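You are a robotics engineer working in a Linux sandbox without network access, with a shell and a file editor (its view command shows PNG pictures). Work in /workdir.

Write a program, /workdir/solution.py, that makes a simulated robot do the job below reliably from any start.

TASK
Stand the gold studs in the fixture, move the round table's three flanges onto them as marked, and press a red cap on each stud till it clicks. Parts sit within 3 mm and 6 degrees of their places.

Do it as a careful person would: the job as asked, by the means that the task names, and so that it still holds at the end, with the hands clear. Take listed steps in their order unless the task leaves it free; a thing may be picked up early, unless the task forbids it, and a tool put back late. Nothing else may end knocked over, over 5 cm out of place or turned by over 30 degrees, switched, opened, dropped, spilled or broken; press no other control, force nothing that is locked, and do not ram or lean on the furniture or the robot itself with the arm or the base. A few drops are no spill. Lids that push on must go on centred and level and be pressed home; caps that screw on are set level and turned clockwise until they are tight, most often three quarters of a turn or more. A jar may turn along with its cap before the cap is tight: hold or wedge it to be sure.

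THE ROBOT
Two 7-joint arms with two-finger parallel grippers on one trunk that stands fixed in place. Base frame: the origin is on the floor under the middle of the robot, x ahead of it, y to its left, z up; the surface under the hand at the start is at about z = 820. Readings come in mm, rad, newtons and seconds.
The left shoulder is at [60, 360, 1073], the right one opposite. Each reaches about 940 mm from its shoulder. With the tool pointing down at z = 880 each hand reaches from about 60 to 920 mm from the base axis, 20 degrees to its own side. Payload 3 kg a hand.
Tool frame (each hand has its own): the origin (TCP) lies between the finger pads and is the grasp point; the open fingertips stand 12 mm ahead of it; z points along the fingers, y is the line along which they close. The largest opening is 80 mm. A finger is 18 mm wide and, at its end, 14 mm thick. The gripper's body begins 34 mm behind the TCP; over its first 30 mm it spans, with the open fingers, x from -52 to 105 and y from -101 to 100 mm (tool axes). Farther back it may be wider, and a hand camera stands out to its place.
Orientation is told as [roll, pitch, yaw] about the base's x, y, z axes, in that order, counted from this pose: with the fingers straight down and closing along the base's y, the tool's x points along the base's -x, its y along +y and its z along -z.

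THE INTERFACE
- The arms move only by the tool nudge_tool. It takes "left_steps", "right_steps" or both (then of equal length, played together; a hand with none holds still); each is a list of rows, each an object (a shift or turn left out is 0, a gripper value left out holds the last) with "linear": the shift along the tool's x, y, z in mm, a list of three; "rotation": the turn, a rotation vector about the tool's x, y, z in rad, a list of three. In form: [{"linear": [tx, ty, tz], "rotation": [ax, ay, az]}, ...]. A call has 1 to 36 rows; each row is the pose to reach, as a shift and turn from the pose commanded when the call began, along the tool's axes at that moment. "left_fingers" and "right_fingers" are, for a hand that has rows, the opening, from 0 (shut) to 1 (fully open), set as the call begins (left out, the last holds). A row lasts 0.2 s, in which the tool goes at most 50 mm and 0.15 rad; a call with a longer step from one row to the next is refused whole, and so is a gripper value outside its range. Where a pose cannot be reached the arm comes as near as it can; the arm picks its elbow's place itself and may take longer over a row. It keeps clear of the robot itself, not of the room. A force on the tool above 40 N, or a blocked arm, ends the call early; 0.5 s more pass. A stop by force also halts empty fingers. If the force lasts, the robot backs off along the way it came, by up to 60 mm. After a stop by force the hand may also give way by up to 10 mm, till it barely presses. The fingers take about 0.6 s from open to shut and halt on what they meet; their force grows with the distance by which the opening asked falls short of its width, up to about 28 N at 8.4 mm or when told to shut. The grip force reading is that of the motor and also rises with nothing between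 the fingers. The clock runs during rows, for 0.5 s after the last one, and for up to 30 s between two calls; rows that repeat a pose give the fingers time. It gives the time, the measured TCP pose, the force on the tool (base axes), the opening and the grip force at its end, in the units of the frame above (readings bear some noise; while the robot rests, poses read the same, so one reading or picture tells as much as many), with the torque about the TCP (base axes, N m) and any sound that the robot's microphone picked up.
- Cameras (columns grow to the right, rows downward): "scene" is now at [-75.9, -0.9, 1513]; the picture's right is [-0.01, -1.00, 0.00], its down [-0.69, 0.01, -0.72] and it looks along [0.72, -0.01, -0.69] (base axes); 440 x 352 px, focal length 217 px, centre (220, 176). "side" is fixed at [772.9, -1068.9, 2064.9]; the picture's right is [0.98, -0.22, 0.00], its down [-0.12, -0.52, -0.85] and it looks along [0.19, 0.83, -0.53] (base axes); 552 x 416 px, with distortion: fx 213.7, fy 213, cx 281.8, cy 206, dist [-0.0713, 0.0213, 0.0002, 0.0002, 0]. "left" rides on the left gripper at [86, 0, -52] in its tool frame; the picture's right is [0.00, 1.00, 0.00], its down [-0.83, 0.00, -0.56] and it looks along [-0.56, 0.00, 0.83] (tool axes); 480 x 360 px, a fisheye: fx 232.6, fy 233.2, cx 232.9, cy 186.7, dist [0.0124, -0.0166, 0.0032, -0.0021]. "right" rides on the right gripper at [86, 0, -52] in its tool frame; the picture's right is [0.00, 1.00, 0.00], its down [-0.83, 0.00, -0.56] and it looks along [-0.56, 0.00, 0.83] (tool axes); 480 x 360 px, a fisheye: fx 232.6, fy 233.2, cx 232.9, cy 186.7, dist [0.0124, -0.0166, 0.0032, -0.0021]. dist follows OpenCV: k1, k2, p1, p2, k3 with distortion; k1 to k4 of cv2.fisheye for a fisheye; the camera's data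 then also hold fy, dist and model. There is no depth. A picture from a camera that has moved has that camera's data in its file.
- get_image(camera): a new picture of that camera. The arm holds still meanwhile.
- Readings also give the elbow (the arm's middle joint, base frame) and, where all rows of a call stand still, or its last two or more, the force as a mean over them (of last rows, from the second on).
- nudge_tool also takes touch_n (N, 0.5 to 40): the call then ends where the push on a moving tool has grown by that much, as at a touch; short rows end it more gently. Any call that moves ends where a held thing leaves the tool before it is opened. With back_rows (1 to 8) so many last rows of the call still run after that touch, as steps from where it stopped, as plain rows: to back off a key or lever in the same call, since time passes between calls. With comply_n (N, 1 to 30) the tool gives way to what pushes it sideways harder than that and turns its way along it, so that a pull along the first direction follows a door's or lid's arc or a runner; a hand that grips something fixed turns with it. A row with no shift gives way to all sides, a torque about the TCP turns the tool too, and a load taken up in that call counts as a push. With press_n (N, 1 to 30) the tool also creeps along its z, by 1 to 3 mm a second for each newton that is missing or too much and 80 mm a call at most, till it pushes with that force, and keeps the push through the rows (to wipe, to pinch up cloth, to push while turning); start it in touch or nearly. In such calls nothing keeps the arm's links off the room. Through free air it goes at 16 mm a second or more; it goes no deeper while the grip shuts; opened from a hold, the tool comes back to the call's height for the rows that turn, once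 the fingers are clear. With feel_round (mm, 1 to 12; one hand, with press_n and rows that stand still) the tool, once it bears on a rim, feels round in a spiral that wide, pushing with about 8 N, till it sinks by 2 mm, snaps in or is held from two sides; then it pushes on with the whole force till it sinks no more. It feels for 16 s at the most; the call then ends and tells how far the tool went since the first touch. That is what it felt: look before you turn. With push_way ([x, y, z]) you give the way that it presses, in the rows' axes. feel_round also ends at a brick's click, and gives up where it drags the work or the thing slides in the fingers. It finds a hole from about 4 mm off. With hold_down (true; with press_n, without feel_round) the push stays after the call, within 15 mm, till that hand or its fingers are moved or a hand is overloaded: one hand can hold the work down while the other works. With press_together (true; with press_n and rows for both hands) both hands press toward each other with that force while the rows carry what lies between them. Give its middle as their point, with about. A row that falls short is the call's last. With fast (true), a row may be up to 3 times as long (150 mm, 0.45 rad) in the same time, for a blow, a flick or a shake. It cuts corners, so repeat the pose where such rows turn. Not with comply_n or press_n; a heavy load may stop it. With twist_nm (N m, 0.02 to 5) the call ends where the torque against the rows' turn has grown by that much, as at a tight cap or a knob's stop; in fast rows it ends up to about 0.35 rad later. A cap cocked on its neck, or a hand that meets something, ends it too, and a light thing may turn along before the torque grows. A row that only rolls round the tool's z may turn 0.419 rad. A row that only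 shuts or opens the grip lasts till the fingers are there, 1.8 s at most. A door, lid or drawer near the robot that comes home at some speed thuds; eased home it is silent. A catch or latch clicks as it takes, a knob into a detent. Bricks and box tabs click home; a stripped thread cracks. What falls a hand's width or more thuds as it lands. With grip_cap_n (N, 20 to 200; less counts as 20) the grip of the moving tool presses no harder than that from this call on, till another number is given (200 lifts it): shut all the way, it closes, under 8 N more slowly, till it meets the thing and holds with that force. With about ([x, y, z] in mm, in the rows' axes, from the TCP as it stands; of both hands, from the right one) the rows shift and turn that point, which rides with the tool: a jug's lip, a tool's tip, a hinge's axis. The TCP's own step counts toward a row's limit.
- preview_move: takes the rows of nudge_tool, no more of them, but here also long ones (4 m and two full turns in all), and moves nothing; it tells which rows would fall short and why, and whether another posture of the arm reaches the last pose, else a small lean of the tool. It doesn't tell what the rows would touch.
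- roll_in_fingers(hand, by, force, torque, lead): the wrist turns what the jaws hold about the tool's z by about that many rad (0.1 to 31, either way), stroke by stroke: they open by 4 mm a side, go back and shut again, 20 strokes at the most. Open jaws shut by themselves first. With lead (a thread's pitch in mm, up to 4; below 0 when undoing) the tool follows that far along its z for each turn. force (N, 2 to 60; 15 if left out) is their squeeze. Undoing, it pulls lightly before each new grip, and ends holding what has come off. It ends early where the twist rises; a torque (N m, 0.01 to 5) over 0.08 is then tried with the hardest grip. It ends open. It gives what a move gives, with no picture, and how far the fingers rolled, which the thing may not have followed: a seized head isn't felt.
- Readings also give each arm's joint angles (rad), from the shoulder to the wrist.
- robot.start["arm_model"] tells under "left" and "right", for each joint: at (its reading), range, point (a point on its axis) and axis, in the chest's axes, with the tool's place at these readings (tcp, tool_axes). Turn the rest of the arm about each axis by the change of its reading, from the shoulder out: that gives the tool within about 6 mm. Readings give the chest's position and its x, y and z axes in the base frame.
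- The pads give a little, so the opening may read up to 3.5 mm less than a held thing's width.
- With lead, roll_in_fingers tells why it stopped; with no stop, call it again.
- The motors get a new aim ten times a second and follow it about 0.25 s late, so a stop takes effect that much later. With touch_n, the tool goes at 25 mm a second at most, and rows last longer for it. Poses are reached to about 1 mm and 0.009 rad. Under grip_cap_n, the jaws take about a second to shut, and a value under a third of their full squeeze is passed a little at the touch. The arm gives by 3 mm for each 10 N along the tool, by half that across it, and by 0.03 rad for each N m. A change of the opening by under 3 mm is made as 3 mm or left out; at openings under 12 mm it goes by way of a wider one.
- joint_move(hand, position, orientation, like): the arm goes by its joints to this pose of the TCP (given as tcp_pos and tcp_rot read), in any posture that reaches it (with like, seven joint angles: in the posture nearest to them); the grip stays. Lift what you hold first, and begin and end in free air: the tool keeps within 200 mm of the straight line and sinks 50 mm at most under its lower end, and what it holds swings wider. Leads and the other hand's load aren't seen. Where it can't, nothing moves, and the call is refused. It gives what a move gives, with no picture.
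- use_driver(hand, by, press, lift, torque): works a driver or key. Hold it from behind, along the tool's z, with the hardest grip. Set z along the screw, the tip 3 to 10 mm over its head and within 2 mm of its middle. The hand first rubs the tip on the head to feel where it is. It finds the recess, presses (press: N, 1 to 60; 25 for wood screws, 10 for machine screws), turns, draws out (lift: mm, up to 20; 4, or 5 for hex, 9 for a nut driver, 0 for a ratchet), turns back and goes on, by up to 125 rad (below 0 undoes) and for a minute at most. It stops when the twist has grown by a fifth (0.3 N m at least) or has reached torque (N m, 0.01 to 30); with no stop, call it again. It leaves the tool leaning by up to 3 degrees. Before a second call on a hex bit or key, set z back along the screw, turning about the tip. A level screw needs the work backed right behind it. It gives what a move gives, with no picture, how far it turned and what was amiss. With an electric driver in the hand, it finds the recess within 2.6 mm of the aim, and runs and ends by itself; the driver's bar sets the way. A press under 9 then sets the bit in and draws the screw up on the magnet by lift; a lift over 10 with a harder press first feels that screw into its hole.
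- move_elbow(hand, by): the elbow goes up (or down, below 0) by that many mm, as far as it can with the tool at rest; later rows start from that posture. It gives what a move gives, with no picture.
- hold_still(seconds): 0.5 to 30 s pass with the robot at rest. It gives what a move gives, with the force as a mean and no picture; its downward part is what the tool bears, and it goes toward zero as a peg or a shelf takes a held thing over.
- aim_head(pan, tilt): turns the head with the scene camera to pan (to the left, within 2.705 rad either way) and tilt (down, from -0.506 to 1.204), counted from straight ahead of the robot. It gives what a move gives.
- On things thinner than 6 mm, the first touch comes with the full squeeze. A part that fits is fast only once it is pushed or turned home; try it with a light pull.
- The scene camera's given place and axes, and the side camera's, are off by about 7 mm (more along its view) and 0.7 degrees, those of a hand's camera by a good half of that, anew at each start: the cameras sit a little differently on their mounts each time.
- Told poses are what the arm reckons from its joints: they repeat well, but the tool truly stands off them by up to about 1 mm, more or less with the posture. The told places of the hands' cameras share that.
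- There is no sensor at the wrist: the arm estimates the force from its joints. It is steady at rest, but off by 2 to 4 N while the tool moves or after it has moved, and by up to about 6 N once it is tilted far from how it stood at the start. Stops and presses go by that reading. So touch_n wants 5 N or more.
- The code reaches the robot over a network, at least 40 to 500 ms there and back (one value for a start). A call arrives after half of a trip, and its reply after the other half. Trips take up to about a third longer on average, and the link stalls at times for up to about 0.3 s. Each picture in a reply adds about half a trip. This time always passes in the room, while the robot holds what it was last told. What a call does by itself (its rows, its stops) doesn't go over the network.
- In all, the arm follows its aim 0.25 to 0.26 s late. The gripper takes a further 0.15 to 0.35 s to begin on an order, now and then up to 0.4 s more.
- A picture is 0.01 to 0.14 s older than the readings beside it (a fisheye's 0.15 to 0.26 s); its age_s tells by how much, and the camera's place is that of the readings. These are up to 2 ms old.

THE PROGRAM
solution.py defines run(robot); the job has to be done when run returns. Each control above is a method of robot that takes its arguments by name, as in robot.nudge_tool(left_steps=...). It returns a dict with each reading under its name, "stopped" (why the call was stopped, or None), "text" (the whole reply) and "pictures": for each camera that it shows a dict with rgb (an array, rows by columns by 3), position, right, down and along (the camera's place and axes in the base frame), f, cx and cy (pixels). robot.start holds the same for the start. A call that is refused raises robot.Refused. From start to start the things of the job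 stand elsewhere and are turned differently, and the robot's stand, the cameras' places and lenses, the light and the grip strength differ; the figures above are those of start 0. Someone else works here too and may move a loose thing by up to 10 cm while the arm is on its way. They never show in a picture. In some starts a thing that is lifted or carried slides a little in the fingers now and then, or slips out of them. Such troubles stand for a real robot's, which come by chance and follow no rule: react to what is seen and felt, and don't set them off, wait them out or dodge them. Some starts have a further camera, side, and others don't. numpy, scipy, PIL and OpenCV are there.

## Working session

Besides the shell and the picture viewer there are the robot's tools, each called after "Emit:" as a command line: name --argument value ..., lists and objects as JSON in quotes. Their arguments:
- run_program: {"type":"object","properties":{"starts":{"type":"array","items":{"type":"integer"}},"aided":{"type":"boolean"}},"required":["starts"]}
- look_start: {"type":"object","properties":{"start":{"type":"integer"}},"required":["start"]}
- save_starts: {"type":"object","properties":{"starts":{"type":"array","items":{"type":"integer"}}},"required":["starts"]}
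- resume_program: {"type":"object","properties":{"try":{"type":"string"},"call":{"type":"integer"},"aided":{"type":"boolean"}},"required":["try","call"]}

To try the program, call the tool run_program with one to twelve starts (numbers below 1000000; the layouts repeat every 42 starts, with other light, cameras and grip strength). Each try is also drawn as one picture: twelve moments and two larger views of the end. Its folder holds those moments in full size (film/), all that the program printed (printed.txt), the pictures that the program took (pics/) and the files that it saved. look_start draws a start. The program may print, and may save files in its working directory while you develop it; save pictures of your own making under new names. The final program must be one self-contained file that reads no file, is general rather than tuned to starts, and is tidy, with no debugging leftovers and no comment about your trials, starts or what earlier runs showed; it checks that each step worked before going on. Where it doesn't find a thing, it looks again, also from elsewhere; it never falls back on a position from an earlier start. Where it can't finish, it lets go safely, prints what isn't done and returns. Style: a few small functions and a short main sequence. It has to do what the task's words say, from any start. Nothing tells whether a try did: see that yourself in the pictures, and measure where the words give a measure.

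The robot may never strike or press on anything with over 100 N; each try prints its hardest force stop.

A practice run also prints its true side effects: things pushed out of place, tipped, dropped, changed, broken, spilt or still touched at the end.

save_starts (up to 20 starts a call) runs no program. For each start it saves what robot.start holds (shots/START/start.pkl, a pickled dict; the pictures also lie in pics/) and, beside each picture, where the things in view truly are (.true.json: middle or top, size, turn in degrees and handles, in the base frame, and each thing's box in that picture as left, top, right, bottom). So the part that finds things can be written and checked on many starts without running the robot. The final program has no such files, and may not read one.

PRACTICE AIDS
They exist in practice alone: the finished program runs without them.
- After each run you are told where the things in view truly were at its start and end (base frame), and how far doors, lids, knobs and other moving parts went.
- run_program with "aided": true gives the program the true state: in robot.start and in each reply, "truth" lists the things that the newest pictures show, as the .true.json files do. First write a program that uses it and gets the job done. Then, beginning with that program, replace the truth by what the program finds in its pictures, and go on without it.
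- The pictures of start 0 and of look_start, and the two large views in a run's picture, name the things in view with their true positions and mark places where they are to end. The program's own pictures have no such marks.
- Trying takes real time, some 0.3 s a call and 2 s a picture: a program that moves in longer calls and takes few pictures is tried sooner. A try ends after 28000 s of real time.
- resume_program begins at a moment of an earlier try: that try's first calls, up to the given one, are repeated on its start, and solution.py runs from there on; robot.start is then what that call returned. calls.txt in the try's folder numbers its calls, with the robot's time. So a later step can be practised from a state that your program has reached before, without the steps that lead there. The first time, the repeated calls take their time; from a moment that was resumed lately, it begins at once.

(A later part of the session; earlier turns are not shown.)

View /workdir/v/m1.png

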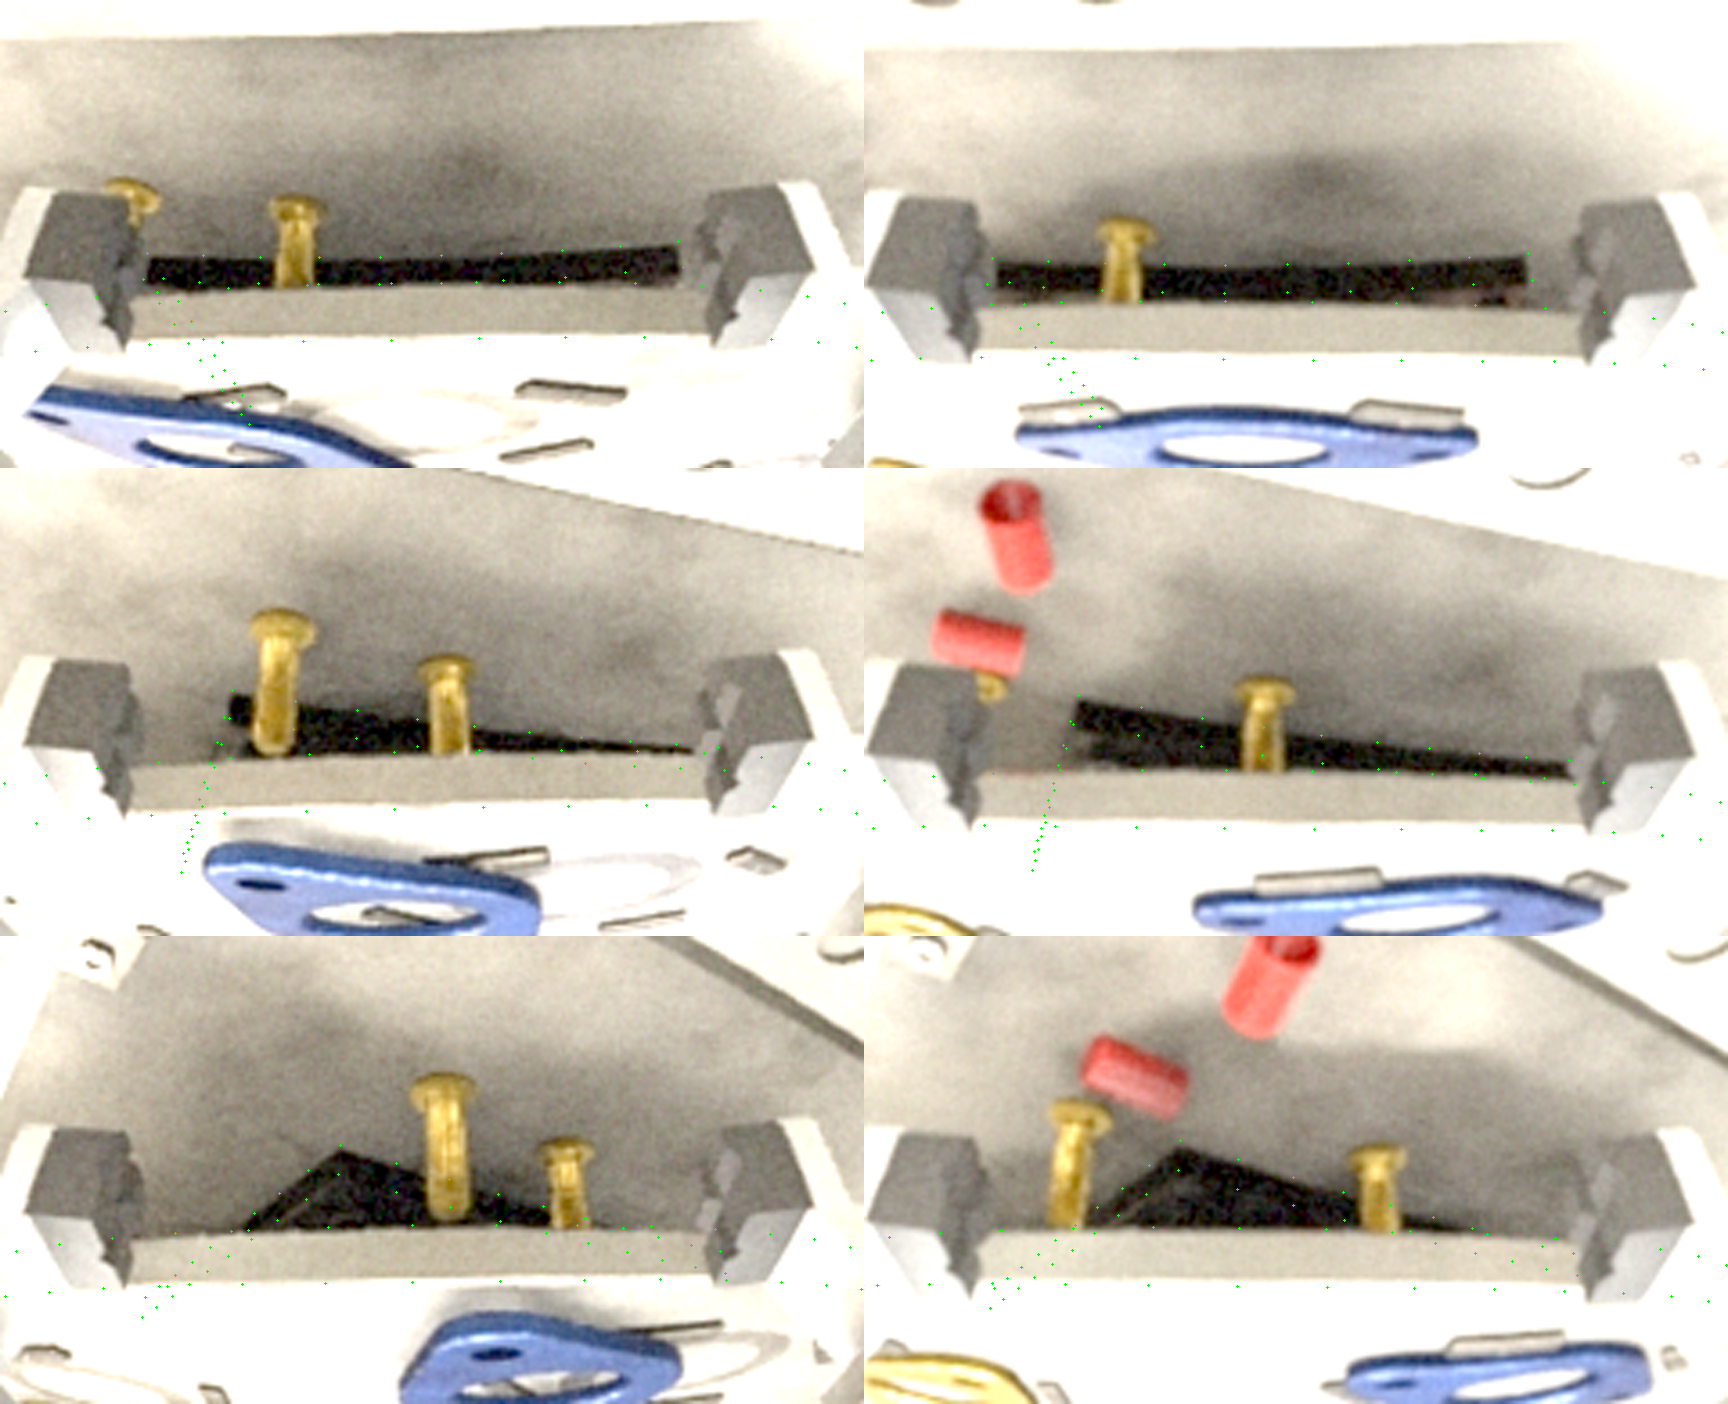

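```bash
cd /workdir; ls; wc -l src/*; cat src/a_geom.py src/b_arm.py
```

```text
all_truth.json
ba.py
base.py
build.py
cam.py
centres.json
dev.py
lib.py
mont.py
mount0.pkl
mounts.pkl
off.py
ol.py
orth.py
pics
runs
shots
solution.py
src
st.py
start0
t1.py
t_ba.py
t_cal.py
t_det.py
t_sheet.py
t_spot.py
t_stats.py
t_survey.py
t_x.py
up.py
v
wire.py
  138 src/a_geom.py
   79 src/b_arm.py
  120 src/c_view.py
  109 src/d_station.py
  139 src/e_parts.py
   63 src/f_cell.py
  648 total
"""Studded flanges: stand the studs in the fixture, lay the flanges on them, cap the studs.

Lengths are in mm, angles in degrees. A hand's pose is [x, y, z, yaw, pitch]: at pitch 0 the fingers point down
and the hand's camera looks along the yaw; a positive pitch lifts the camera. The fingers always close level.
"""
from itertools import product

import cv2
import numpy as np
from numpy.linalg import norm
from scipy.spatial.transform import Rotation

BENCH, BAR_TOP, TABLE_TOP, TABLE_RADIUS = 820.0, 836.0, 888.0, 190.0
UP = np.array([0.0, 0.0, 1.0])
CAMERA = np.array([86.4, 0.0, -51.65])
CAMERA_AXES = np.array([[0, 1, 0], [-0.8268, 0, -0.5625], [-0.5625, 0, 0.8268]])


class Trouble(Exception):
    """A step has not worked."""


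# ---------------------------------------------------------------- geometry

def wrap(angle):
    return (angle + 180) % 360 - 180


def unit(vectors):
    return vectors / np.maximum(norm(vectors, axis=-1, keepdims=True), 1e-9)


def heading(yaw):
    yaw = np.radians(yaw)
    return np.stack([np.cos(yaw), np.sin(yaw), np.zeros_like(yaw)], -1)


def bearing(vector):
    return np.degrees(np.arctan2(vector[..., 1], vector[..., 0]))


def spin(yaw):
    return np.stack([heading(yaw), heading(yaw + 90), UP], -1)


def pose_at(point, yaw, pitch=0.0):
    return np.array([*point, yaw, pitch], float)


def shifted(pose, shift):
    return pose + [*shift, 0, 0]


def tool_axes(poses):
    """The tool's x, y and z axes, as columns."""
    ahead, pitch = heading(poses[..., 3]), np.radians(poses[..., 4:5])
    return np.stack([UP * np.sin(pitch) - ahead * np.cos(pitch), heading(poses[..., 3] + 90),
                     -UP * np.cos(pitch) - ahead * np.sin(pitch)], -1)


def placed(points, poses):
    """Points that ride with the tool, in the base frame, for one pose or many."""
    return points @ np.swapaxes(tool_axes(poses), -1, -2) + poses[..., None, :3]


def between(start, end, step, turn):
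    """Evenly spaced poses after start, up to end."""
    count = max(norm(end[:3] - start[:3]) / step, norm(end[3:] - start[3:]) / turn, 1)
    return np.linspace(start, end, int(np.ceil(count)) + 1)[1:]


def block(x0, x1, y0, y1, top, bottom=700):
    """An upright prism: middle x and y, half sizes, yaw, rounding, bottom, top."""
    return [(x0 + x1) / 2, (y0 + y1) / 2, (x1 - x0) / 2, (y1 - y0) / 2, 0, 0, bottom, top]


def post(x, y, radius, top, bottom=700):
    return [x, y, 0, 0, 0, radius, bottom, top]


def gap(points, prisms, within=30):
    """The distance from each point to the nearest prism: negative inside, and at most `within`."""
    shape, points = points.shape[:-1], points.reshape(-1, 3).astype(np.float32)
    nearest = np.full(len(points), within, np.float32)
    x, y, z = np.ascontiguousarray(points.T)
    low, high = points.min(0) - within, points.max(0) + within
    for px, py, hx, hy, yaw, radius, bottom, top in np.asarray(prisms, np.float32):
        cos, sin = np.cos(np.radians(yaw)), np.sin(np.radians(yaw))
        wide, deep = abs(cos) * hx + abs(sin) * hy + radius, abs(sin) * hx + abs(cos) * hy + radius
        if top < low[2] or px + wide < low[0] or px - wide > high[0] or py + deep < low[1] or py - deep > high[1]:
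            continue
        near = np.flatnonzero((z < top + within) & (abs(x - px) < wide + within) & (abs(y - py) < deep + within))
        dx, dy = x[near] - px, y[near] - py
        u, v = abs(dx * cos + dy * sin) - hx, abs(dy * cos - dx * sin) - hy
        side = np.hypot(np.maximum(u, 0), np.maximum(v, 0)) + np.minimum(np.maximum(u, v), 0) - radius
        over = np.maximum(bottom - z[near], z[near] - top)
        distance = np.hypot(np.maximum(side, 0), np.maximum(over, 0)) + np.minimum(np.maximum(side, over), 0)
        nearest[near] = np.minimum(nearest[near], distance)
    return nearest.reshape(shape)


def in_sight(points, eye, prisms):
    """Which of the points no prism hides from the eye."""
    lines = points[:, None] + unit(eye - points)[:, None] * np.r_[2:14:2, 14:200:5][:, None]
    return gap(lines, prisms, 1).min(1) > 0


def box_skin(xs, ys, zs, spacing):
    """Points all over a box."""
    grid = np.array(list(product(*(np.linspace(a, b, int(np.ceil((b - a) / spacing)) + 1) for a, b in (xs, ys, zs)))))
    return grid[((grid == grid.min(0)) | (grid == grid.max(0))).any(1)]


def ring(radius, count=24):
    return radius * heading(np.arange(count) * 360 / count)


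def finger_skin():
    """The finger on the +y side, with the hand shut."""
    slices = []
    for z in (12.5, 8, 3, -3, -8, -13, -18, -23, -29):
        half = np.interp(-z, [3, 29], [9, 10.5])
        slices.append(box_skin((-half, half), (0, np.interp(-z, [3, 23], [14, 25])), (z, z), 6.5))
    return np.vstack(slices)


FINGER = finger_skin()
HAND_BODY = np.vstack([
    box_skin((-21, 21), (-101, 101), (-34, -34), 8.5), box_skin((-23, 23), (-102, 102), (-46, -46), 12),
    box_skin((-30, 30), (-102, 102), (-100, -60), 20), box_skin((-52, -30), (-14, 14), (-75, -45), 10),
    box_skin((30, 70), (-12, 12), (-80, -58), 12), box_skin((76, 106), (-16, 16), (-85, -48), 11),
    ring(48) - 110 * UP, ring(55) - 150 * UP, ring(145) - 207 * UP])


def hand_skin(opening):
    finger = FINGER + [0, opening / 2, 0]
    return np.vstack([finger, finger * [1, -1, 1], HAND_BODY])


# ---------------------------------------------------------------- arms

class Arm:
    """One arm with its hand and camera."""

    def __init__(self, robot, side):
        self.robot, self.side, self.sign = robot, side, 1 if side == "left" else -1
        self.shoulder = np.array([60.0, 360.0 * self.sign, 1073.0])
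        self.rest = pose_at([400, 480 * self.sign, 1080], 0)
        self.mount = np.zeros(6)
        self.opening, self.load = 80.0, np.zeros((0, 3))
        self.note(robot.start, self.rest)

    def note(self, reply, expected):
        """Takes the readings; the yaw is counted on, so that it tells how far the wrist is wound."""
        self.axes = Rotation.from_euler("xyz", reply[self.side + "_tcp_rot"]).as_matrix() * [-1, 1, -1]
        yaw = expected[3] + wrap(bearing(self.axes[:, 1]) - 90 - expected[3])
        pitch = np.degrees(np.arctan2(self.axes[2, 0], -self.axes[2, 2]))
        self.pose = pose_at(reply[self.side + "_tcp_pos"], yaw, pitch)
        self.width, self.joints = reply[self.side + "_grip_width"], reply[self.side + "_joint angles"]
        return reply

    def rows(self, poses):
        turns = Rotation.from_matrix(self.axes.T @ tool_axes(poses)).as_rotvec()
        shifts = (poses[:, :3] - self.pose[:3]) @ self.axes
        return {self.side + "_steps": [{"linear": s.tolist(), "rotation": t.tolist()} for s, t in zip(shifts, turns)]}

    def nudge(self, poses, **options):
        reply = self.robot.nudge_tool(**self.rows(poses), **options)
        return self.note(reply, (self.pose + poses[-1]) / 2)

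    def move(self, goal, step=40.0, opening=None, **options):
        """Goes straight to the goal; raises Trouble if it is stopped or falls short."""
        if opening is not None:
            self.opening, options[self.side + "_fingers"] = opening, opening / 80
        while True:
            poses = between(self.pose, goal, step, 7.5)
            aim = poses[:22][-1]
            reply = self.nudge(poses[:22], **options)
            if reply["stopped"] or norm(self.pose[:3] - aim[:3]) > 6 or norm(self.pose[3:] - aim[3:]) > 3:
                raise Trouble(f"the {self.side} hand did not get there ({reply['stopped'] or 'out of reach'})")
            if len(poses) <= 22:
                return reply

    def settle(self, goal, tolerance=0.7):
        """Goes to the goal and corrects what is left over."""
        for _ in range(4):
            self.move(goal, 20)
            if norm(self.pose[:3] - goal[:3]) < tolerance and norm(self.pose[3:] - goal[3:]) < 0.6:
                return

    def feel(self, goal, step=3.0, force=7):
        """Goes slowly toward the goal; tells whether it touched something on the way."""
        return bool(self.nudge(between(self.pose, goal, max(step, norm(goal[:3] - self.pose[:3]) / 30), 3),
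                               touch_n=force)["stopped"])

    def fingers(self, opening, **options):
        self.move(self.pose, opening=opening, **options)

    def can_follow(self, path):
        poses = np.vstack([between(a, b, 600, 50) for a, b in zip([self.pose, *path], path)])
        try:
            return "every row is in reach" in self.robot.preview_move(**self.rows(poses))["text"]
        except self.robot.Refused:
            return False

    def strain(self, poses):
        """How awkward poses are for this arm: 0 is easy, and from 100 on they are out of reach."""
        offset = poses[..., :3] - 207 * tool_axes(poses)[..., 2] - self.shoulder
        twist = self.sign * (poses[..., 3] - bearing(offset)) + 45
        outward = -np.sum(tool_axes(poses)[..., :2, 2] * unit(offset[..., :2]), -1)
        reach = norm(offset, axis=-1) - 25 * outward
        return (np.maximum(reach - 760, 0) * 2 + np.maximum(380 - reach, 0) * 0.3
                + np.maximum(abs(twist) - 135, 0) * 3)

    def look(self):
        return View(self.robot.get_image(camera=self.side)["pictures"][self.side], self)
```

```bash
cd /workdir; cat src/c_view.py src/d_station.py
```

```text
# ---------------------------------------------------------------- pictures

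def colour_map(rgb, free, colour):
    """How much each pixel has of a colour, with the bench taken as grey."""
    smooth = cv2.GaussianBlur(rgb.astype(np.float32), (0, 0), 0.6)
    smooth /= np.median(smooth[free], 0)
    if colour in ("light", "dark"):
        return smooth.mean(2) * (1 if colour == "light" else -1)
    red, green, blue = np.moveaxis(smooth, 2, 0) / (smooth.max(2) + 0.35)
    warm, yellow = red - green, green - blue
    if colour == "steel":
        return np.clip(14 * (blue - red), -0.7, 1.3)
    return np.clip({"gold": np.minimum(3.5 * yellow + 7 * np.minimum(warm, 0), 5.5 * yellow - 4 * warm),
                    "red": 2.4 * warm - 5 * abs(yellow),
                    "copper": np.minimum(8 * warm - 4 * yellow, 9 * yellow),
                    "blue": 3.5 * (blue - red)}[colour], 0, 1)


def first_hits(eye, rays, prisms):
    """How far each ray goes before it meets a prism; these are plain blocks and posts."""
    depth = np.full(len(rays), 3000, np.float32)
    for x, y, half_x, half_y, yaw, radius, bottom, top in prisms:
        start = ((eye - [x, y, (bottom + top) / 2]) @ spin(yaw)).astype(np.float32)
        way = (rays @ spin(yaw) + 1e-7).T.astype(np.float32)
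        middle = -start[:, None] / way
        half = np.float32([[half_x + radius], [half_y + radius], [(top - bottom) / 2]]) / abs(way)
        if radius:
            level = way[0] ** 2 + way[1] ** 2
            middle[0] = -(start[:2] @ way[:2]) / level
            half[0] = np.sqrt(np.maximum(middle[0] ** 2 - (start[:2] @ start[:2] - radius ** 2) / level, 0))
        enters, leaves = (middle - half).max(0), (middle + half).min(0)
        depth = np.where((0 < enters) & (enters < leaves), np.minimum(depth, enters), depth)
    return depth


class View:
    """A picture from a hand's fisheye camera."""

    def __init__(self, picture, arm):
        self.tcp, self.tool, self.width = arm.pose[:3], arm.axes, arm.width
        self.focal, self.middle = np.array([picture["f"], picture["fy"]]), np.array([picture["cx"], picture["cy"]])
        self.lens = np.r_[picture["dist"][::-1], 1]
        self.rgb, self.depth, self.maps = picture["rgb"], None, {}
        self.remount(arm.mount)

    def remount(self, mount):
        """Corrects the camera's nominal place by a shift and a turn in its own axes."""
        self.eye = self.tcp + self.tool @ (CAMERA + mount[:3] @ CAMERA_AXES)
        self.axes = Rotation.from_rotvec(mount[3:]).as_matrix().T @ CAMERA_AXES @ self.tool.T
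        free = np.zeros(self.rgb.shape[:2], np.uint8)
        cv2.circle(free, tuple(map(int, self.middle)), int(1.06 * self.focal[0]), 1, -1)
        finger, levels = FINGER + [0, self.width / 2, 0], np.unique(FINGER[:, 2])
        for piece, pair in product((finger, finger * [1, -1, 1]), zip(levels, levels[1:])):
            self.cover(free, piece[np.isin(piece[:, 2], pair)] @ self.tool.T + self.tcp)
        palm = self.project(box_skin((21, 21), (-150, 150), (-37, -37), 10) @ self.tool.T + self.tcp)
        cv2.fillPoly(free, [np.vstack([palm, palm[::-1] + [0, 200]]).astype(np.int32)], 0)
        self.free = cv2.erode(free, np.ones((3, 3), np.uint8), borderValue=0) > 0

    def furnish(self, prisms):
        """Works out how far each pixel sees; it is 0 where the hand or the lens's rim is in the way."""
        height, width = self.free.shape
        pixels = np.mgrid[0.5:height:2, 0.5:width:2][::-1].reshape(2, -1).T
        depth = first_hits(self.eye, self.rays(pixels), prisms).reshape(height // 2, width // 2)
        self.depth = cv2.resize(depth, (width, height)) * self.free
        return self

    def cover(self, mask, points):
        cv2.fillConvexPoly(mask, cv2.convexHull(self.project(points).round().astype(np.int32)), 0)

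    def project(self, points):
        local = (points - self.eye) @ self.axes.T
        aside = np.maximum(np.hypot(local[..., 0], local[..., 1]), 1e-9)
        angle = np.minimum(np.arctan2(aside, local[..., 2]), 1.5)
        return self.middle + self.focal * local[..., :2] * (angle * np.polyval(self.lens, angle ** 2) / aside)[..., None]

    def rays(self, pixels):
        flat = (pixels - self.middle) / self.focal
        angle = bent = np.minimum(norm(flat, axis=-1, keepdims=True), 1.5)
        for _ in range(5):
            angle = bent / np.polyval(self.lens, angle ** 2)
        return np.concatenate([unit(flat) * np.sin(angle), np.cos(angle)], -1) @ self.axes

    def map(self, colour):
        if colour not in self.maps:
            self.maps[colour] = colour_map(self.rgb, self.free, colour)
        return self.maps[colour]

    def sample(self, colour, points, hiding=True):
        """The colour at points in space; not a number where they are hidden."""
        pixels = self.project(points).reshape(len(points), -1, 2).astype(np.float32)
        values = cv2.remap(self.map(colour), pixels, None, cv2.INTER_LINEAR, borderValue=np.nan)
        if hiding:
            depth = cv2.remap(self.depth, pixels, None, cv2.INTER_NEAREST)
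            values[norm(points - self.eye, axis=-1).reshape(depth.shape) > depth + 7] = np.nan
        return values.reshape(points.shape[:-1])

    def edge_shifts(self, colour, points, normals, reach):
        """For outline points: how many pixels along their normals the colour falls most steeply, and by how much."""
        pixel = norm(points - self.eye, axis=1) / self.focal[0]
        steps = np.arange(-reach - 1.5, reach + 1.6, 0.5)
        profile = self.sample(colour, points[:, None] + (pixel[:, None] * steps)[..., None] * normals[:, None], False)
        falls = np.nan_to_num(profile[:, :-4] - profile[:, 4:])
        best = 1 + np.argmax(falls[:, 1:-1] * (1 - 0.4 * (steps[3:-3] / reach) ** 2), 1)
        before, fall, after = (falls[np.arange(len(best)), best + k] for k in (-1, 0, 1))
        fraction = np.clip((after - before) / (2 * np.maximum(2 * fall - before - after, 1e-6)), -1, 1)
        return steps[best + 2] + 0.5 * fraction, fall

    def blobs(self, colour, parts):
        """The patches of a colour that the parts do not explain: where each one's ray ends, and its area in mm²."""
        unexplained = np.ones(self.free.shape, np.uint8)
        for part in parts:
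            self.cover(unexplained, part.points())
        mask = (self.map(colour) > 0.6) & (0 < self.depth) & (self.depth < 450)
        _, _, sizes, middles = cv2.connectedComponentsWithStats(mask & cv2.erode(unexplained, np.ones((5, 5), np.uint8)))
        for size, (u, v) in zip(sizes[1:, cv2.CC_STAT_AREA], middles[1:]):
            depth = self.depth[round(v), round(u)]
            if size > 10 and depth > 0:
                yield self.eye + depth * self.rays(np.array([u, v])), size * (depth / self.focal[0]) ** 2


# ---------------------------------------------------------------- the station, measured from the round table's axis

FIXTURE_X, SEATS_Y = -240.0, (150.0, 25.0, -100.0)
LANDMARKS = [("light", -277.4, -262.2, y - 37.3, y + 37.3, 824.4) for y in SEATS_Y] + [
    ("dark", -140.6, -119.6, -294.5, -205.5, 860.5), ("light", -275.0, -195.0, -501.0, -337.0, 828.0)]
BAR = ("light", -261.1, -218.9, -161.2, 211.4, BAR_TOP)
PAD = np.array([[9.5, 1.5, 8.7], [9.5, 8.8, 8.7], [9.5, 8.8, -5.4], [-9.5, 8.8, -5.4], [-9.5, 1.5, -5.4]])
FURNITURE = [
    block(-2000, 2000, -2000, 2000, BENCH),
    post(0, 0, TABLE_RADIUS, TABLE_TOP, 876), post(0, 0, 72, 876), block(-90, 90, -90, 90, 830),
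    block(-278, -205, -161, 211, 824), block(-261, -219, -161, 211, BAR_TOP),
    block(-227.5, -112.5, -311, -188.5, 860), post(-184, -223, 17, 885), post(-174, -205, 8, 885), post(-184, -284, 13, 872),
    post(-105, -405, 45, 870), block(-275, -195, -501, -337, 828), block(-15, 200, -470, -280, 890),
]


class Station:
    """Where the station stands."""

    def __init__(self, origin, yaw):
        self.origin, self.yaw = origin, yaw

    def point(self, *local):
        return self.origin + np.stack(np.broadcast_arrays(*local), -1) @ spin(self.yaw).T

    def local(self, points):
        return (points - self.origin) @ spin(self.yaw)

    def prisms(self):
        prisms = np.array(FURNITURE, float)
        prisms[:, :2] = self.point(prisms[:, 0], prisms[:, 1], 0)[:, :2]
        prisms[:, 4] += self.yaw
        return prisms


def spot_station(view):
    """Searches a picture for the landmarks together: the best match's score, and the station that it gives."""
    best = (0, None)
    for yaw in range(-12, 13, 2):
        score = 0
        for colour, x0, x1, y0, y1, z in LANDMARKS:
            pattern = np.pad(np.ones((round((x1 - x0) / 2.5), round((y1 - y0) / 2.5)), np.float32), [(2, 2), (5, 5)])
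            xs = 500 + (x0 + x1) / 2 + 2.5 * (np.arange(240 + len(pattern)) - (len(pattern) - 1) / 2)
            ys = -250 + (y0 + y1) / 2 + 2.5 * (np.arange(380 + len(pattern.T)) - (len(pattern.T) - 1) / 2)
            plan = np.nan_to_num(abs(view.sample(colour, Station(np.zeros(3), yaw).point(xs[:, None], ys, z))), nan=1)
            plan[::2, ::2] += 0.1
            score = score + cv2.matchTemplate(plan, pattern, cv2.TM_CCOEFF_NORMED) * (1 if colour == "light" else -1)
        row, column = np.unravel_index(score.argmax(), score.shape)
        if score.max() / len(LANDMARKS) > best[0]:
            best = score.max() / len(LANDMARKS), Station(spin(yaw) @ [500 + 2.5 * row, -250 + 2.5 * column, 0], yaw)
    return best


def outline(corners, eye):
    """Points along a line through the corners, and the normals to their right as the eye sees them."""
    sides = [(np.linspace(a, b, int(norm(b - a) / 10) + 6)[1:-1], b - a) for a, b in zip(corners, corners[1:])]
    return np.vstack([points for points, _ in sides]), np.vstack([unit(np.cross(way, eye - points)) for points, way in sides])


def edge_rows(view, colour, points, normals, reach, station=None):
    """One equation for each edge point: how the mount and the station move it, its offset in pixels, and a weight."""
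    shifts, falls = view.edge_shifts(colour, points, normals, reach)
    rows = np.c_[-normals @ view.axes.T, -np.cross(points - view.eye, normals) @ view.axes.T, np.zeros((len(points), 3))]
    if station:
        rows[:, 6:] = np.c_[normals[:, :2], np.radians(np.cross(points - station.origin, normals)[:, 2])]
    return np.c_[rows * view.focal[0] / norm(points - view.eye, axis=1, keepdims=True), shifts, np.clip(falls / 0.25, 0, 1)]


def pad_rows(view, reach):
    pad = PAD + [0, view.width / 2, 0]
    return np.vstack([edge_rows(view, "dark", *outline(corners @ view.tool.T + view.tcp, view.eye), reach)
                      for corners in (pad[::-1], pad * [1, -1, 1])]) * ([1] * 10 + [5])


def landmark_rows(view, station, reach):
    found = [np.zeros((0, 11))]
    for colour, x0, x1, y0, y1, z in LANDMARKS + [BAR]:
        points, normals = outline(station.point(np.r_[x0, x1, x1, x0, x0], np.r_[y0, y0, y1, y1, y0], z), view.eye)
        seen = np.isfinite(view.sample(colour, points)) & (norm(points - view.eye, axis=1) < 350)
        if seen.any():
            found.append(edge_rows(view, colour, points[seen], normals[seen], reach, station))
    return np.vstack(found)


def robust_step(found, stiffness, offset):
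    """Least squares that lets outliers go; each unknown is also tied, by its stiffness, to where it began."""
    rows, shifts, weights, step = found[:, :9], found[:, 9], found[:, 10], np.zeros(9)
    for scale in (4, 2, 1, 1):
        trust = weights / (1 + ((rows @ step - shifts) / scale) ** 2)
        step = np.linalg.solve((rows.T * trust) @ rows + np.diag(stiffness), (rows.T * trust) @ shifts - stiffness * offset)
    return step


def calibrate(arm, views, station):
    """Fits the camera's mount and the station's place to the finger pads and the landmarks.

    Gives the station as this arm sees it, and the share of the edge points that agree."""
    for pads, marks in zip((18, 9, 4, 3, 3, 3, 3, 3, 3, 3, 2, 2), (0, 0, 0, 14, 12, 10, 8, 6, 4, 3, 2, 2)):
        found = [pad_rows(view, pads) for view in views]
        found += [landmark_rows(view.furnish(station.prisms()) if marks in (14, 4) else view, station, marks)
                  for view in views if marks]
        found = np.vstack(found)
        step = robust_step(found, np.repeat([0.1, 1e5 if 0 < marks < 9 else 1e8, 0.01], 3), np.r_[arm.mount, 0, 0, 0])
        arm.mount, station = arm.mount + step[:6], Station(station.origin + [*step[6:8], 0], station.yaw + step[8])
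        for view in views:
            view.remount(arm.mount)
    return station, np.mean((abs(found[:, 9]) < 1) & (found[:, 10] > 0.3))
```

```bash
cd /workdir; cat src/e_parts.py src/f_cell.py; cat dev.py build.py ol.py
```

```text
# ---------------------------------------------------------------- parts

def rod(radius, ends, levels):
    return np.vstack([ring(radius, 10) @ spin(18.0 * level) + z * UP for level, z in enumerate(np.linspace(*ends, levels))])


def flange_outline(offset):
    """Points round a flange and round its middle hole, moved out of the metal by the offset."""
    normals = heading(np.r_[0:61.1:30.5, 61.1, 61.1, 61.1, 61.1, 75.5])
    quarter = np.array([[46.0, 0, 0]]) * np.r_[1, 1, 1, 0.75, 0.5, 0.25, 0, 0][:, None]
    quarter = quarter + normals * (35.5 + offset - quarter[:, :1] * 22.5 / 46)
    quarters = [quarter * [x, y, 1] for x, y in product((1, -1), repeat=2)]
    return np.vstack(quarters + [ring(22.5 - offset, 16)])


COLOURS = {"stud": "gold", "cap": "red", "brass": "gold", "copper": "copper", "blue": "blue", "rake": "steel"}
FLANGES = ("brass", "copper", "blue")
PLATE = np.vstack([flange_outline(0) + 3 * UP, flange_outline(0) - 3 * UP])
SKINS = {"stud": np.vstack([rod(9, (15.5, 18.5), 2), rod(5, (-18.5, 10), 5)]), "cap": rod(7, (-12, 12), 4),
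         "rake": np.vstack([PLATE] + [rod(5, (-31, -8), 4) + [x, 0, 0] for x in (-46, 46)]), **dict.fromkeys(FLANGES, PLATE)}
POSTURES = {"stud": ((0, [0]), (-97, range(0, 360, 20))), "cap": ((0, [0]), (-90, range(0, 180, 20)))}
OFFSETS = np.array([-1.1, -3.0, 1.1, 3.0])
ROUND_OUTLINES = {      # along the axis, radius, and angle round the axis, counted from across the line of sight
    "stud": np.array([*product((-16, -10, -4, 2, 8), [5], (0, 180)), *product([-18.5], [4.6], (-50, -90, -130)),
                      *product([18.5], [9], range(10, 171, 26)), *product([15.5], [9], (-12, -38, -142, -168))]),
    "cap": np.array([*product((-10, -5, 0, 5, 10), [7], (0, 180)), *product([12], [7], range(30, 151, 30)),
                     *product([-12], [7], range(-150, -29, 30))])}


def flat_outlines(kind, poses, eye):
    """Points just inside and just outside the outline of a flange; only the rake's top face shows its colour."""
    points = placed(flange_outline(0), poses)
    normals = placed(flange_outline(1), poses) - points
    points = points + 3 * UP * np.sign(np.sum(normals * (points - eye), -1, keepdims=True) + 1e6 * (kind == "rake"))
    return np.concatenate([points + offset * normals for offset in OFFSETS], 1)


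def round_outlines(kind, poses, eye):
    """Points just inside and just outside the outline that a round part shows to the eye."""
    along, radius, angle = ROUND_OUTLINES[kind].T[..., None]
    axis, sight = tool_axes(poses)[:, None, :, 2], unit(poses[:, None, :3] - eye)
    across = unit(np.cross(axis, sight))
    upward, sideways = np.cross(sight, across) * np.sin(np.radians(angle)), across * np.cos(np.radians(angle))
    rim = np.cross(axis, across) * np.sign(np.sum(axis * sight, -1, keepdims=True)) * np.sin(np.radians(angle))
    points = poses[:, None, :3] + along * axis + radius * (sideways + rim)
    return np.concatenate([points + offset * (sideways + upward) for offset in OFFSETS], 1)


class Part:
    """A loose part, with a pose like a hand's: it stands at pitch 0, and lying, its foot points along the yaw."""

    def __init__(self, kind, pose):
        self.kind, self.pose, self.flat = kind, pose, kind not in POSTURES
        self.fixed = False

    @property
    def lying(self):
        return abs(self.pose[4]) > 45

    def points(self):
        return placed(SKINS[self.kind], self.pose)

    def prisms(self):
        (x, y, z, yaw, pitch), top = self.pose, self.points()[:, 2].max()
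        if self.flat:
            studs = [post(*(self.pose[:2] + end * heading(yaw)[:2]), 5, top) for end in (-46, 46) if self.kind == "rake"]
            return [post(x, y, 35.5, z + 3), [x, y, 46, 0, yaw, 13, 700, z + 3], [x, y, 25, 0, yaw, 25, 700, z + 3]] + studs
        if self.kind == "cap":
            return [[x, y, 12, 7, yaw, 0, 700, top] if self.lying else post(x, y, 7, top)]
        if self.lying:
            return [[x, y, 18.5, 5, yaw, 0, 700, z + 6], [*placed(17 * UP[None], self.pose)[0, :2], 2, 9, yaw, 0, 700, top]]
        return [post(x, y, 9, z - 15), post(x, y, 5, top)]

    def contrast(self, view, poses):
        """For each pose and outline point: how much more of the part's colour is inside than outside."""
        points = (flat_outlines if self.flat else round_outlines)(self.kind, poses, view.eye)
        inside, outside = np.split(view.sample(COLOURS[self.kind], points), 2, 1)
        return inside - outside

    def choose(self, views, poses):
        """Takes the pose that matches best, of those that are not sunk into the bench."""
        poses = poses[placed(SKINS[self.kind][::3], poses)[..., 2].min(1) > BENCH - 1.5]
        scores = sum(np.nan_to_num(self.contrast(view, poses) - 0.2).mean(1) for view in views)
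        self.pose = poses[np.argmax(scores)]
        return scores.max()

    def fit(self, views, level=False):
        """Moves the pose to the best match nearby; a level fit keeps the height and the pitch."""
        free = not level and not self.flat
        steps = [3, 3, 3 * free, 4 if self.flat else 12 * self.lying, 5 * (free and self.lying)]
        moves = np.array(list(product(*([0, -step, step] if step else [0] for step in steps))))
        for scale in (1, 1, 0.5, 0.5, 0.25, 0.25, 0.12, 0.12, 0.06):
            score = self.choose(views, self.pose + scale * moves)
        return score

    def support(self, views):
        """How much of the part is in sight, summed over the views, and how well that much matches."""
        contrast = np.hstack([self.contrast(view, self.pose[None])[0] for view in views])
        seen = np.isfinite(contrast)
        return seen.mean() * len(views), contrast[seen].sum() / max(seen.sum(), 1)

    def shows_in(self, views):
        seen, match = self.support(views)
        return seen > 0.35 and match > 0.4


def best_part(kind, views, centres):
    """The part of this kind, about one of the centres, that matches the views best."""
    found = []
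    for pitch, yaws in POSTURES.get(kind, [(0, range(0, 180, 10))]):
        part = Part(kind, None)
        part.choose(views[:3], np.array([pose_at(centre, yaw, pitch) for centre in centres for yaw in yaws]))
        found.append((part.fit(views), part))
    return max(found, key=lambda pair: pair[0])[1]


def grid(reach, step):
    return np.array([[x, y, 0] for x, y in product(np.arange(-reach, reach + 1, step), repeat=2)])


def discover(kind, views, known, allowed):
    """The parts of a kind that the views show, besides the known ones, at allowed places."""
    found, flat = [], kind in FLANGES
    for view in views:
        for spot, area in view.blobs(COLOURS[kind], known + found):
            if area < (500 if flat else 40) or not allowed(kind, spot):
                continue
            back = (view.eye - spot) / (view.eye - spot)[2]
            centres = np.vstack([spot + rise * back + (grid(30, 6) if flat else grid(8, 4))
                                 for rise in ([5] if flat else [1, 7, 13, 19, 25])])
            near = sorted(views, key=lambda other: norm(other.eye - spot))
            near = [other for other in near if np.isfinite(other.sample("light", centres)).mean() > 0.3][:4] or [view]
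            part = best_part(kind, near, centres)
            if part.shows_in(near) and allowed(kind, part.pose[:3]) and all(
                    norm(part.pose[:3] - other.pose[:3]) > 10 for other in known + found):
                found.append(part)
    return found

# ---------------------------------------------------------------- moving about and looking

def viewpoints(target, yaw, elevation, distance):
    """Poses from which the camera sees the target, looking along the yaw and down at the elevation."""
    eye = target + distance * (UP * np.sin(np.radians(elevation)) - heading(yaw) * np.cos(np.radians(elevation)))
    lowest, highest = max(elevation - 88, -30), min(elevation - 40, 40)
    poses = np.array([pose_at(eye, yaw, pitch) for pitch in np.clip([0, -15, 15, -30, 30, 40], lowest, highest)])
    poses[:, :3] -= tool_axes(poses) @ CAMERA
    return poses


class Cell:
    """The robot, and what it knows of its surroundings."""

    def __init__(self, robot):
        self.robot, self.left, self.right = robot, Arm(robot, "left"), Arm(robot, "right")
        self.station, self.parts = None, []

    def obstacles(self, *ignored):
        if self.station is None:
            return np.array([block(-2000, 2000, -2000, 2000, BENCH + 100)])
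        return np.vstack([self.station.prisms()] + [part.prisms() for part in self.parts if part not in ignored])

    def route(self, arm, start, goal):
        """The lowest way between two poses, each free from above, that keeps the hand and its load clear."""
        skin, prisms = np.vstack([hand_skin(arm.opening), arm.load]), self.obstacles()
        ways = [[start, goal]] + [[pose_at([*start[:2], z], *start[3:]), pose_at([*goal[:2], z], *goal[3:])]
                                  for z in max(start[2], goal[2]) + np.arange(0, 220, 15)]
        for first, last in ways:
            if gap(placed(skin, between(first, last, 14, 7)), prisms, 10).min() > 9:
                corners = [start, first, last, goal]
                return [b for a, b in zip(corners, corners[1:]) if norm(a - b) > 0.1] or [goal]
        raise Trouble("there is no free way")

    def park(self, arm):
        """Puts the hand up out of the way, with the arm in its easy posture."""
        if norm(arm.pose - arm.rest) > 10:
            if arm.pose[2] < 1000:
                arm.nudge(between(arm.pose, pose_at([*arm.pose[:2], 1010], *arm.pose[3:]), 40, 7))
            like = [-0.35, -0.6, 0, 2.55, 0, 1.15, -0.35]
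            arm.note(self.robot.joint_move(hand=arm.side, position=arm.rest[:3].tolist(), orientation=[0, 0, 0], like=like),
                     arm.rest)

    def try_travel(self, arm, goal, onward=()):
        """Goes to the goal if the arm can get there, and from there along the onward poses."""
        self.park(self.right if arm is self.left else self.left)
        path = self.route(arm, arm.pose, goal)
        if not arm.can_follow([*path, *onward]):
            return False
        for pose in path:
            arm.move(pose)
        return True

    def look_at(self, arm, target, yaw, elevation, distance):
        """A picture of the target, or None if the hand cannot be put there."""
        poses = viewpoints(target, yaw, elevation, distance)
        poses = poses[(gap(placed(hand_skin(80), poses), self.obstacles()).min(1) > 8) & (arm.strain(poses) < 100)]
        for pose in sorted(poses, key=lambda pose: arm.strain(pose) + abs(pose[4]))[:2]:
            if self.try_travel(arm, pose):
                return arm.look()
        return None

# ---- dev hooks
import pickle, time
np.set_printoptions(precision=1, suppress=True, linewidth=200)
REC=[]; T0=time.time(); STATE={'t':0,'truth':[]}
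def _look(self):
    r=self.robot.get_image(camera=self.side); pic=r['pictures'][self.side]
    STATE['truth']=r.get('truth',[])
    REC.append(dict(pic=dict(pic),side=self.side,pose=self.pose.copy(),axes=self.axes.copy(),width=self.width,mount=self.mount.copy(),truth=r.get('truth'),joints=self.joints))
    pickle.dump(REC[-1],open('view%03d.pkl'%(len(REC)-1),'wb'))
    v=View(pic,self); v.n=len(REC)-1; v.truth=r.get('truth'); return v
Arm.look=_look
_note=Arm.note
def _note2(self,reply,expected):
    STATE['t']=reply.get('time_s',STATE['t']); return _note(self,reply,expected)
Arm.note=_note2
def log(*a): print('[%4.0f|%4.0f|v%d]'%(STATE['t'],time.time()-T0,len(REC)),*a,flush=True)
LOG=open('log.txt','w')
def log(*a): print('[%4.0f|%4.0f|v%d]'%(STATE['t'],time.time()-T0,len(REC)),*a,flush=True,file=LOG)
def _can_follow(self, path):
    poses = np.vstack([between(a, b, 600, 50) for a, b in zip([self.pose, *path], path)])
    try: t=self.robot.preview_move(**self.rows(poses))["text"]
    except self.robot.Refused as e: t=str(e)
    ok="every row is in reach" in t
    if not ok: log('   preview',self.side,self.pose,'->',path[-1],len(poses),t[:200])
    return ok
Arm.can_follow=_can_follow
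import sys,glob
# build.py [tail.py ...] -> solution.py ; also lib.py (no tail) for offline use
src=''.join(open(f).read() for f in sorted(glob.glob('/workdir/src/[a-z]_*.py'))).rstrip()+'\n'
open('/workdir/lib.py','w').write(src)
open('/workdir/solution.py','w').write(src+''.join('\n\n'+open(f).read() for f in sys.argv[1:]))
from lib import *
import pickle,glob,json,time
np.set_printoptions(precision=2,suppress=True,linewidth=200)
C=json.load(open('/workdir/centres.json'))
class FA: pass
def loadview(f,mount=None):
    d=pickle.load(open(f,'rb')); a=FA(); a.pose,a.axes,a.width,a.mount=d['pose'],d['axes'],d['width'],d['mount'] if mount is None else mount
    v=View(d['pic'],a); v.side=d['side']; v.truth=d['truth']; v.pose=d['pose']; v.name=f; v.rec=d; return v
def loadrun(run): return [loadview(f) for f in sorted(glob.glob(f'/workdir/runs/{run}/view*.pkl'))]
def start_of(run): return int(run.split('start')[1])
def dots(v,sets,s=2,crop=None,text=None):
    x0,y0,x1,y1=crop or (0,0,480,360)
    im=cv2.resize(np.ascontiguousarray(v.rgb[y0:y1,x0:x1,::-1]),None,fx=s,fy=s,interpolation=cv2.INTER_CUBIC)
    for pts,col in sets:
        if len(pts):
            for u,w in (v.project(pts)+.5-[x0,y0])*s-.5: cv2.circle(im,(int(round(u)),int(round(w))),1,col,-1)
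    if text: cv2.putText(im,text,(3,14),0,.5,(0,255,0),1)
    return im
def sheet(ims,cols,out='/workdir/v/m1.png'):
    h=max(i.shape[0] for i in ims);w=max(i.shape[1] for i in ims)
    ims=[cv2.copyMakeBorder(i,0,h-i.shape[0],0,w-i.shape[1],0) for i in ims]
    while len(ims)%cols: ims.append(np.zeros_like(ims[0]))
    cv2.imwrite(out,np.vstack([np.hstack(ims[i:i+cols]) for i in range(0,len(ims),cols)]))
ALL=json.load(open('/workdir/all_truth.json'))
KIND={'gold stud':'stud','red thread cap':'cap','brass flange':'brass','copper flange':'copper','blue flange':'blue','bare studded flange':'rake'}
def calibrated(run):
    V=loadrun(run); s=start_of(run)%42; V[0].furnish([block(-2000,2000,-2000,2000,BENCH)]); sc,S=spot_station(V[0]); info=[]
    for side in('left','right'):
        a=FA(); a.mount=np.zeros(6); vs=[v for v in V[1:] if v.side==side]
        S2,q=calibrate(a,vs,S); info.append((q,a.mount,S2))
        if side=='left': S=S2
    return V[1:],S,info
```

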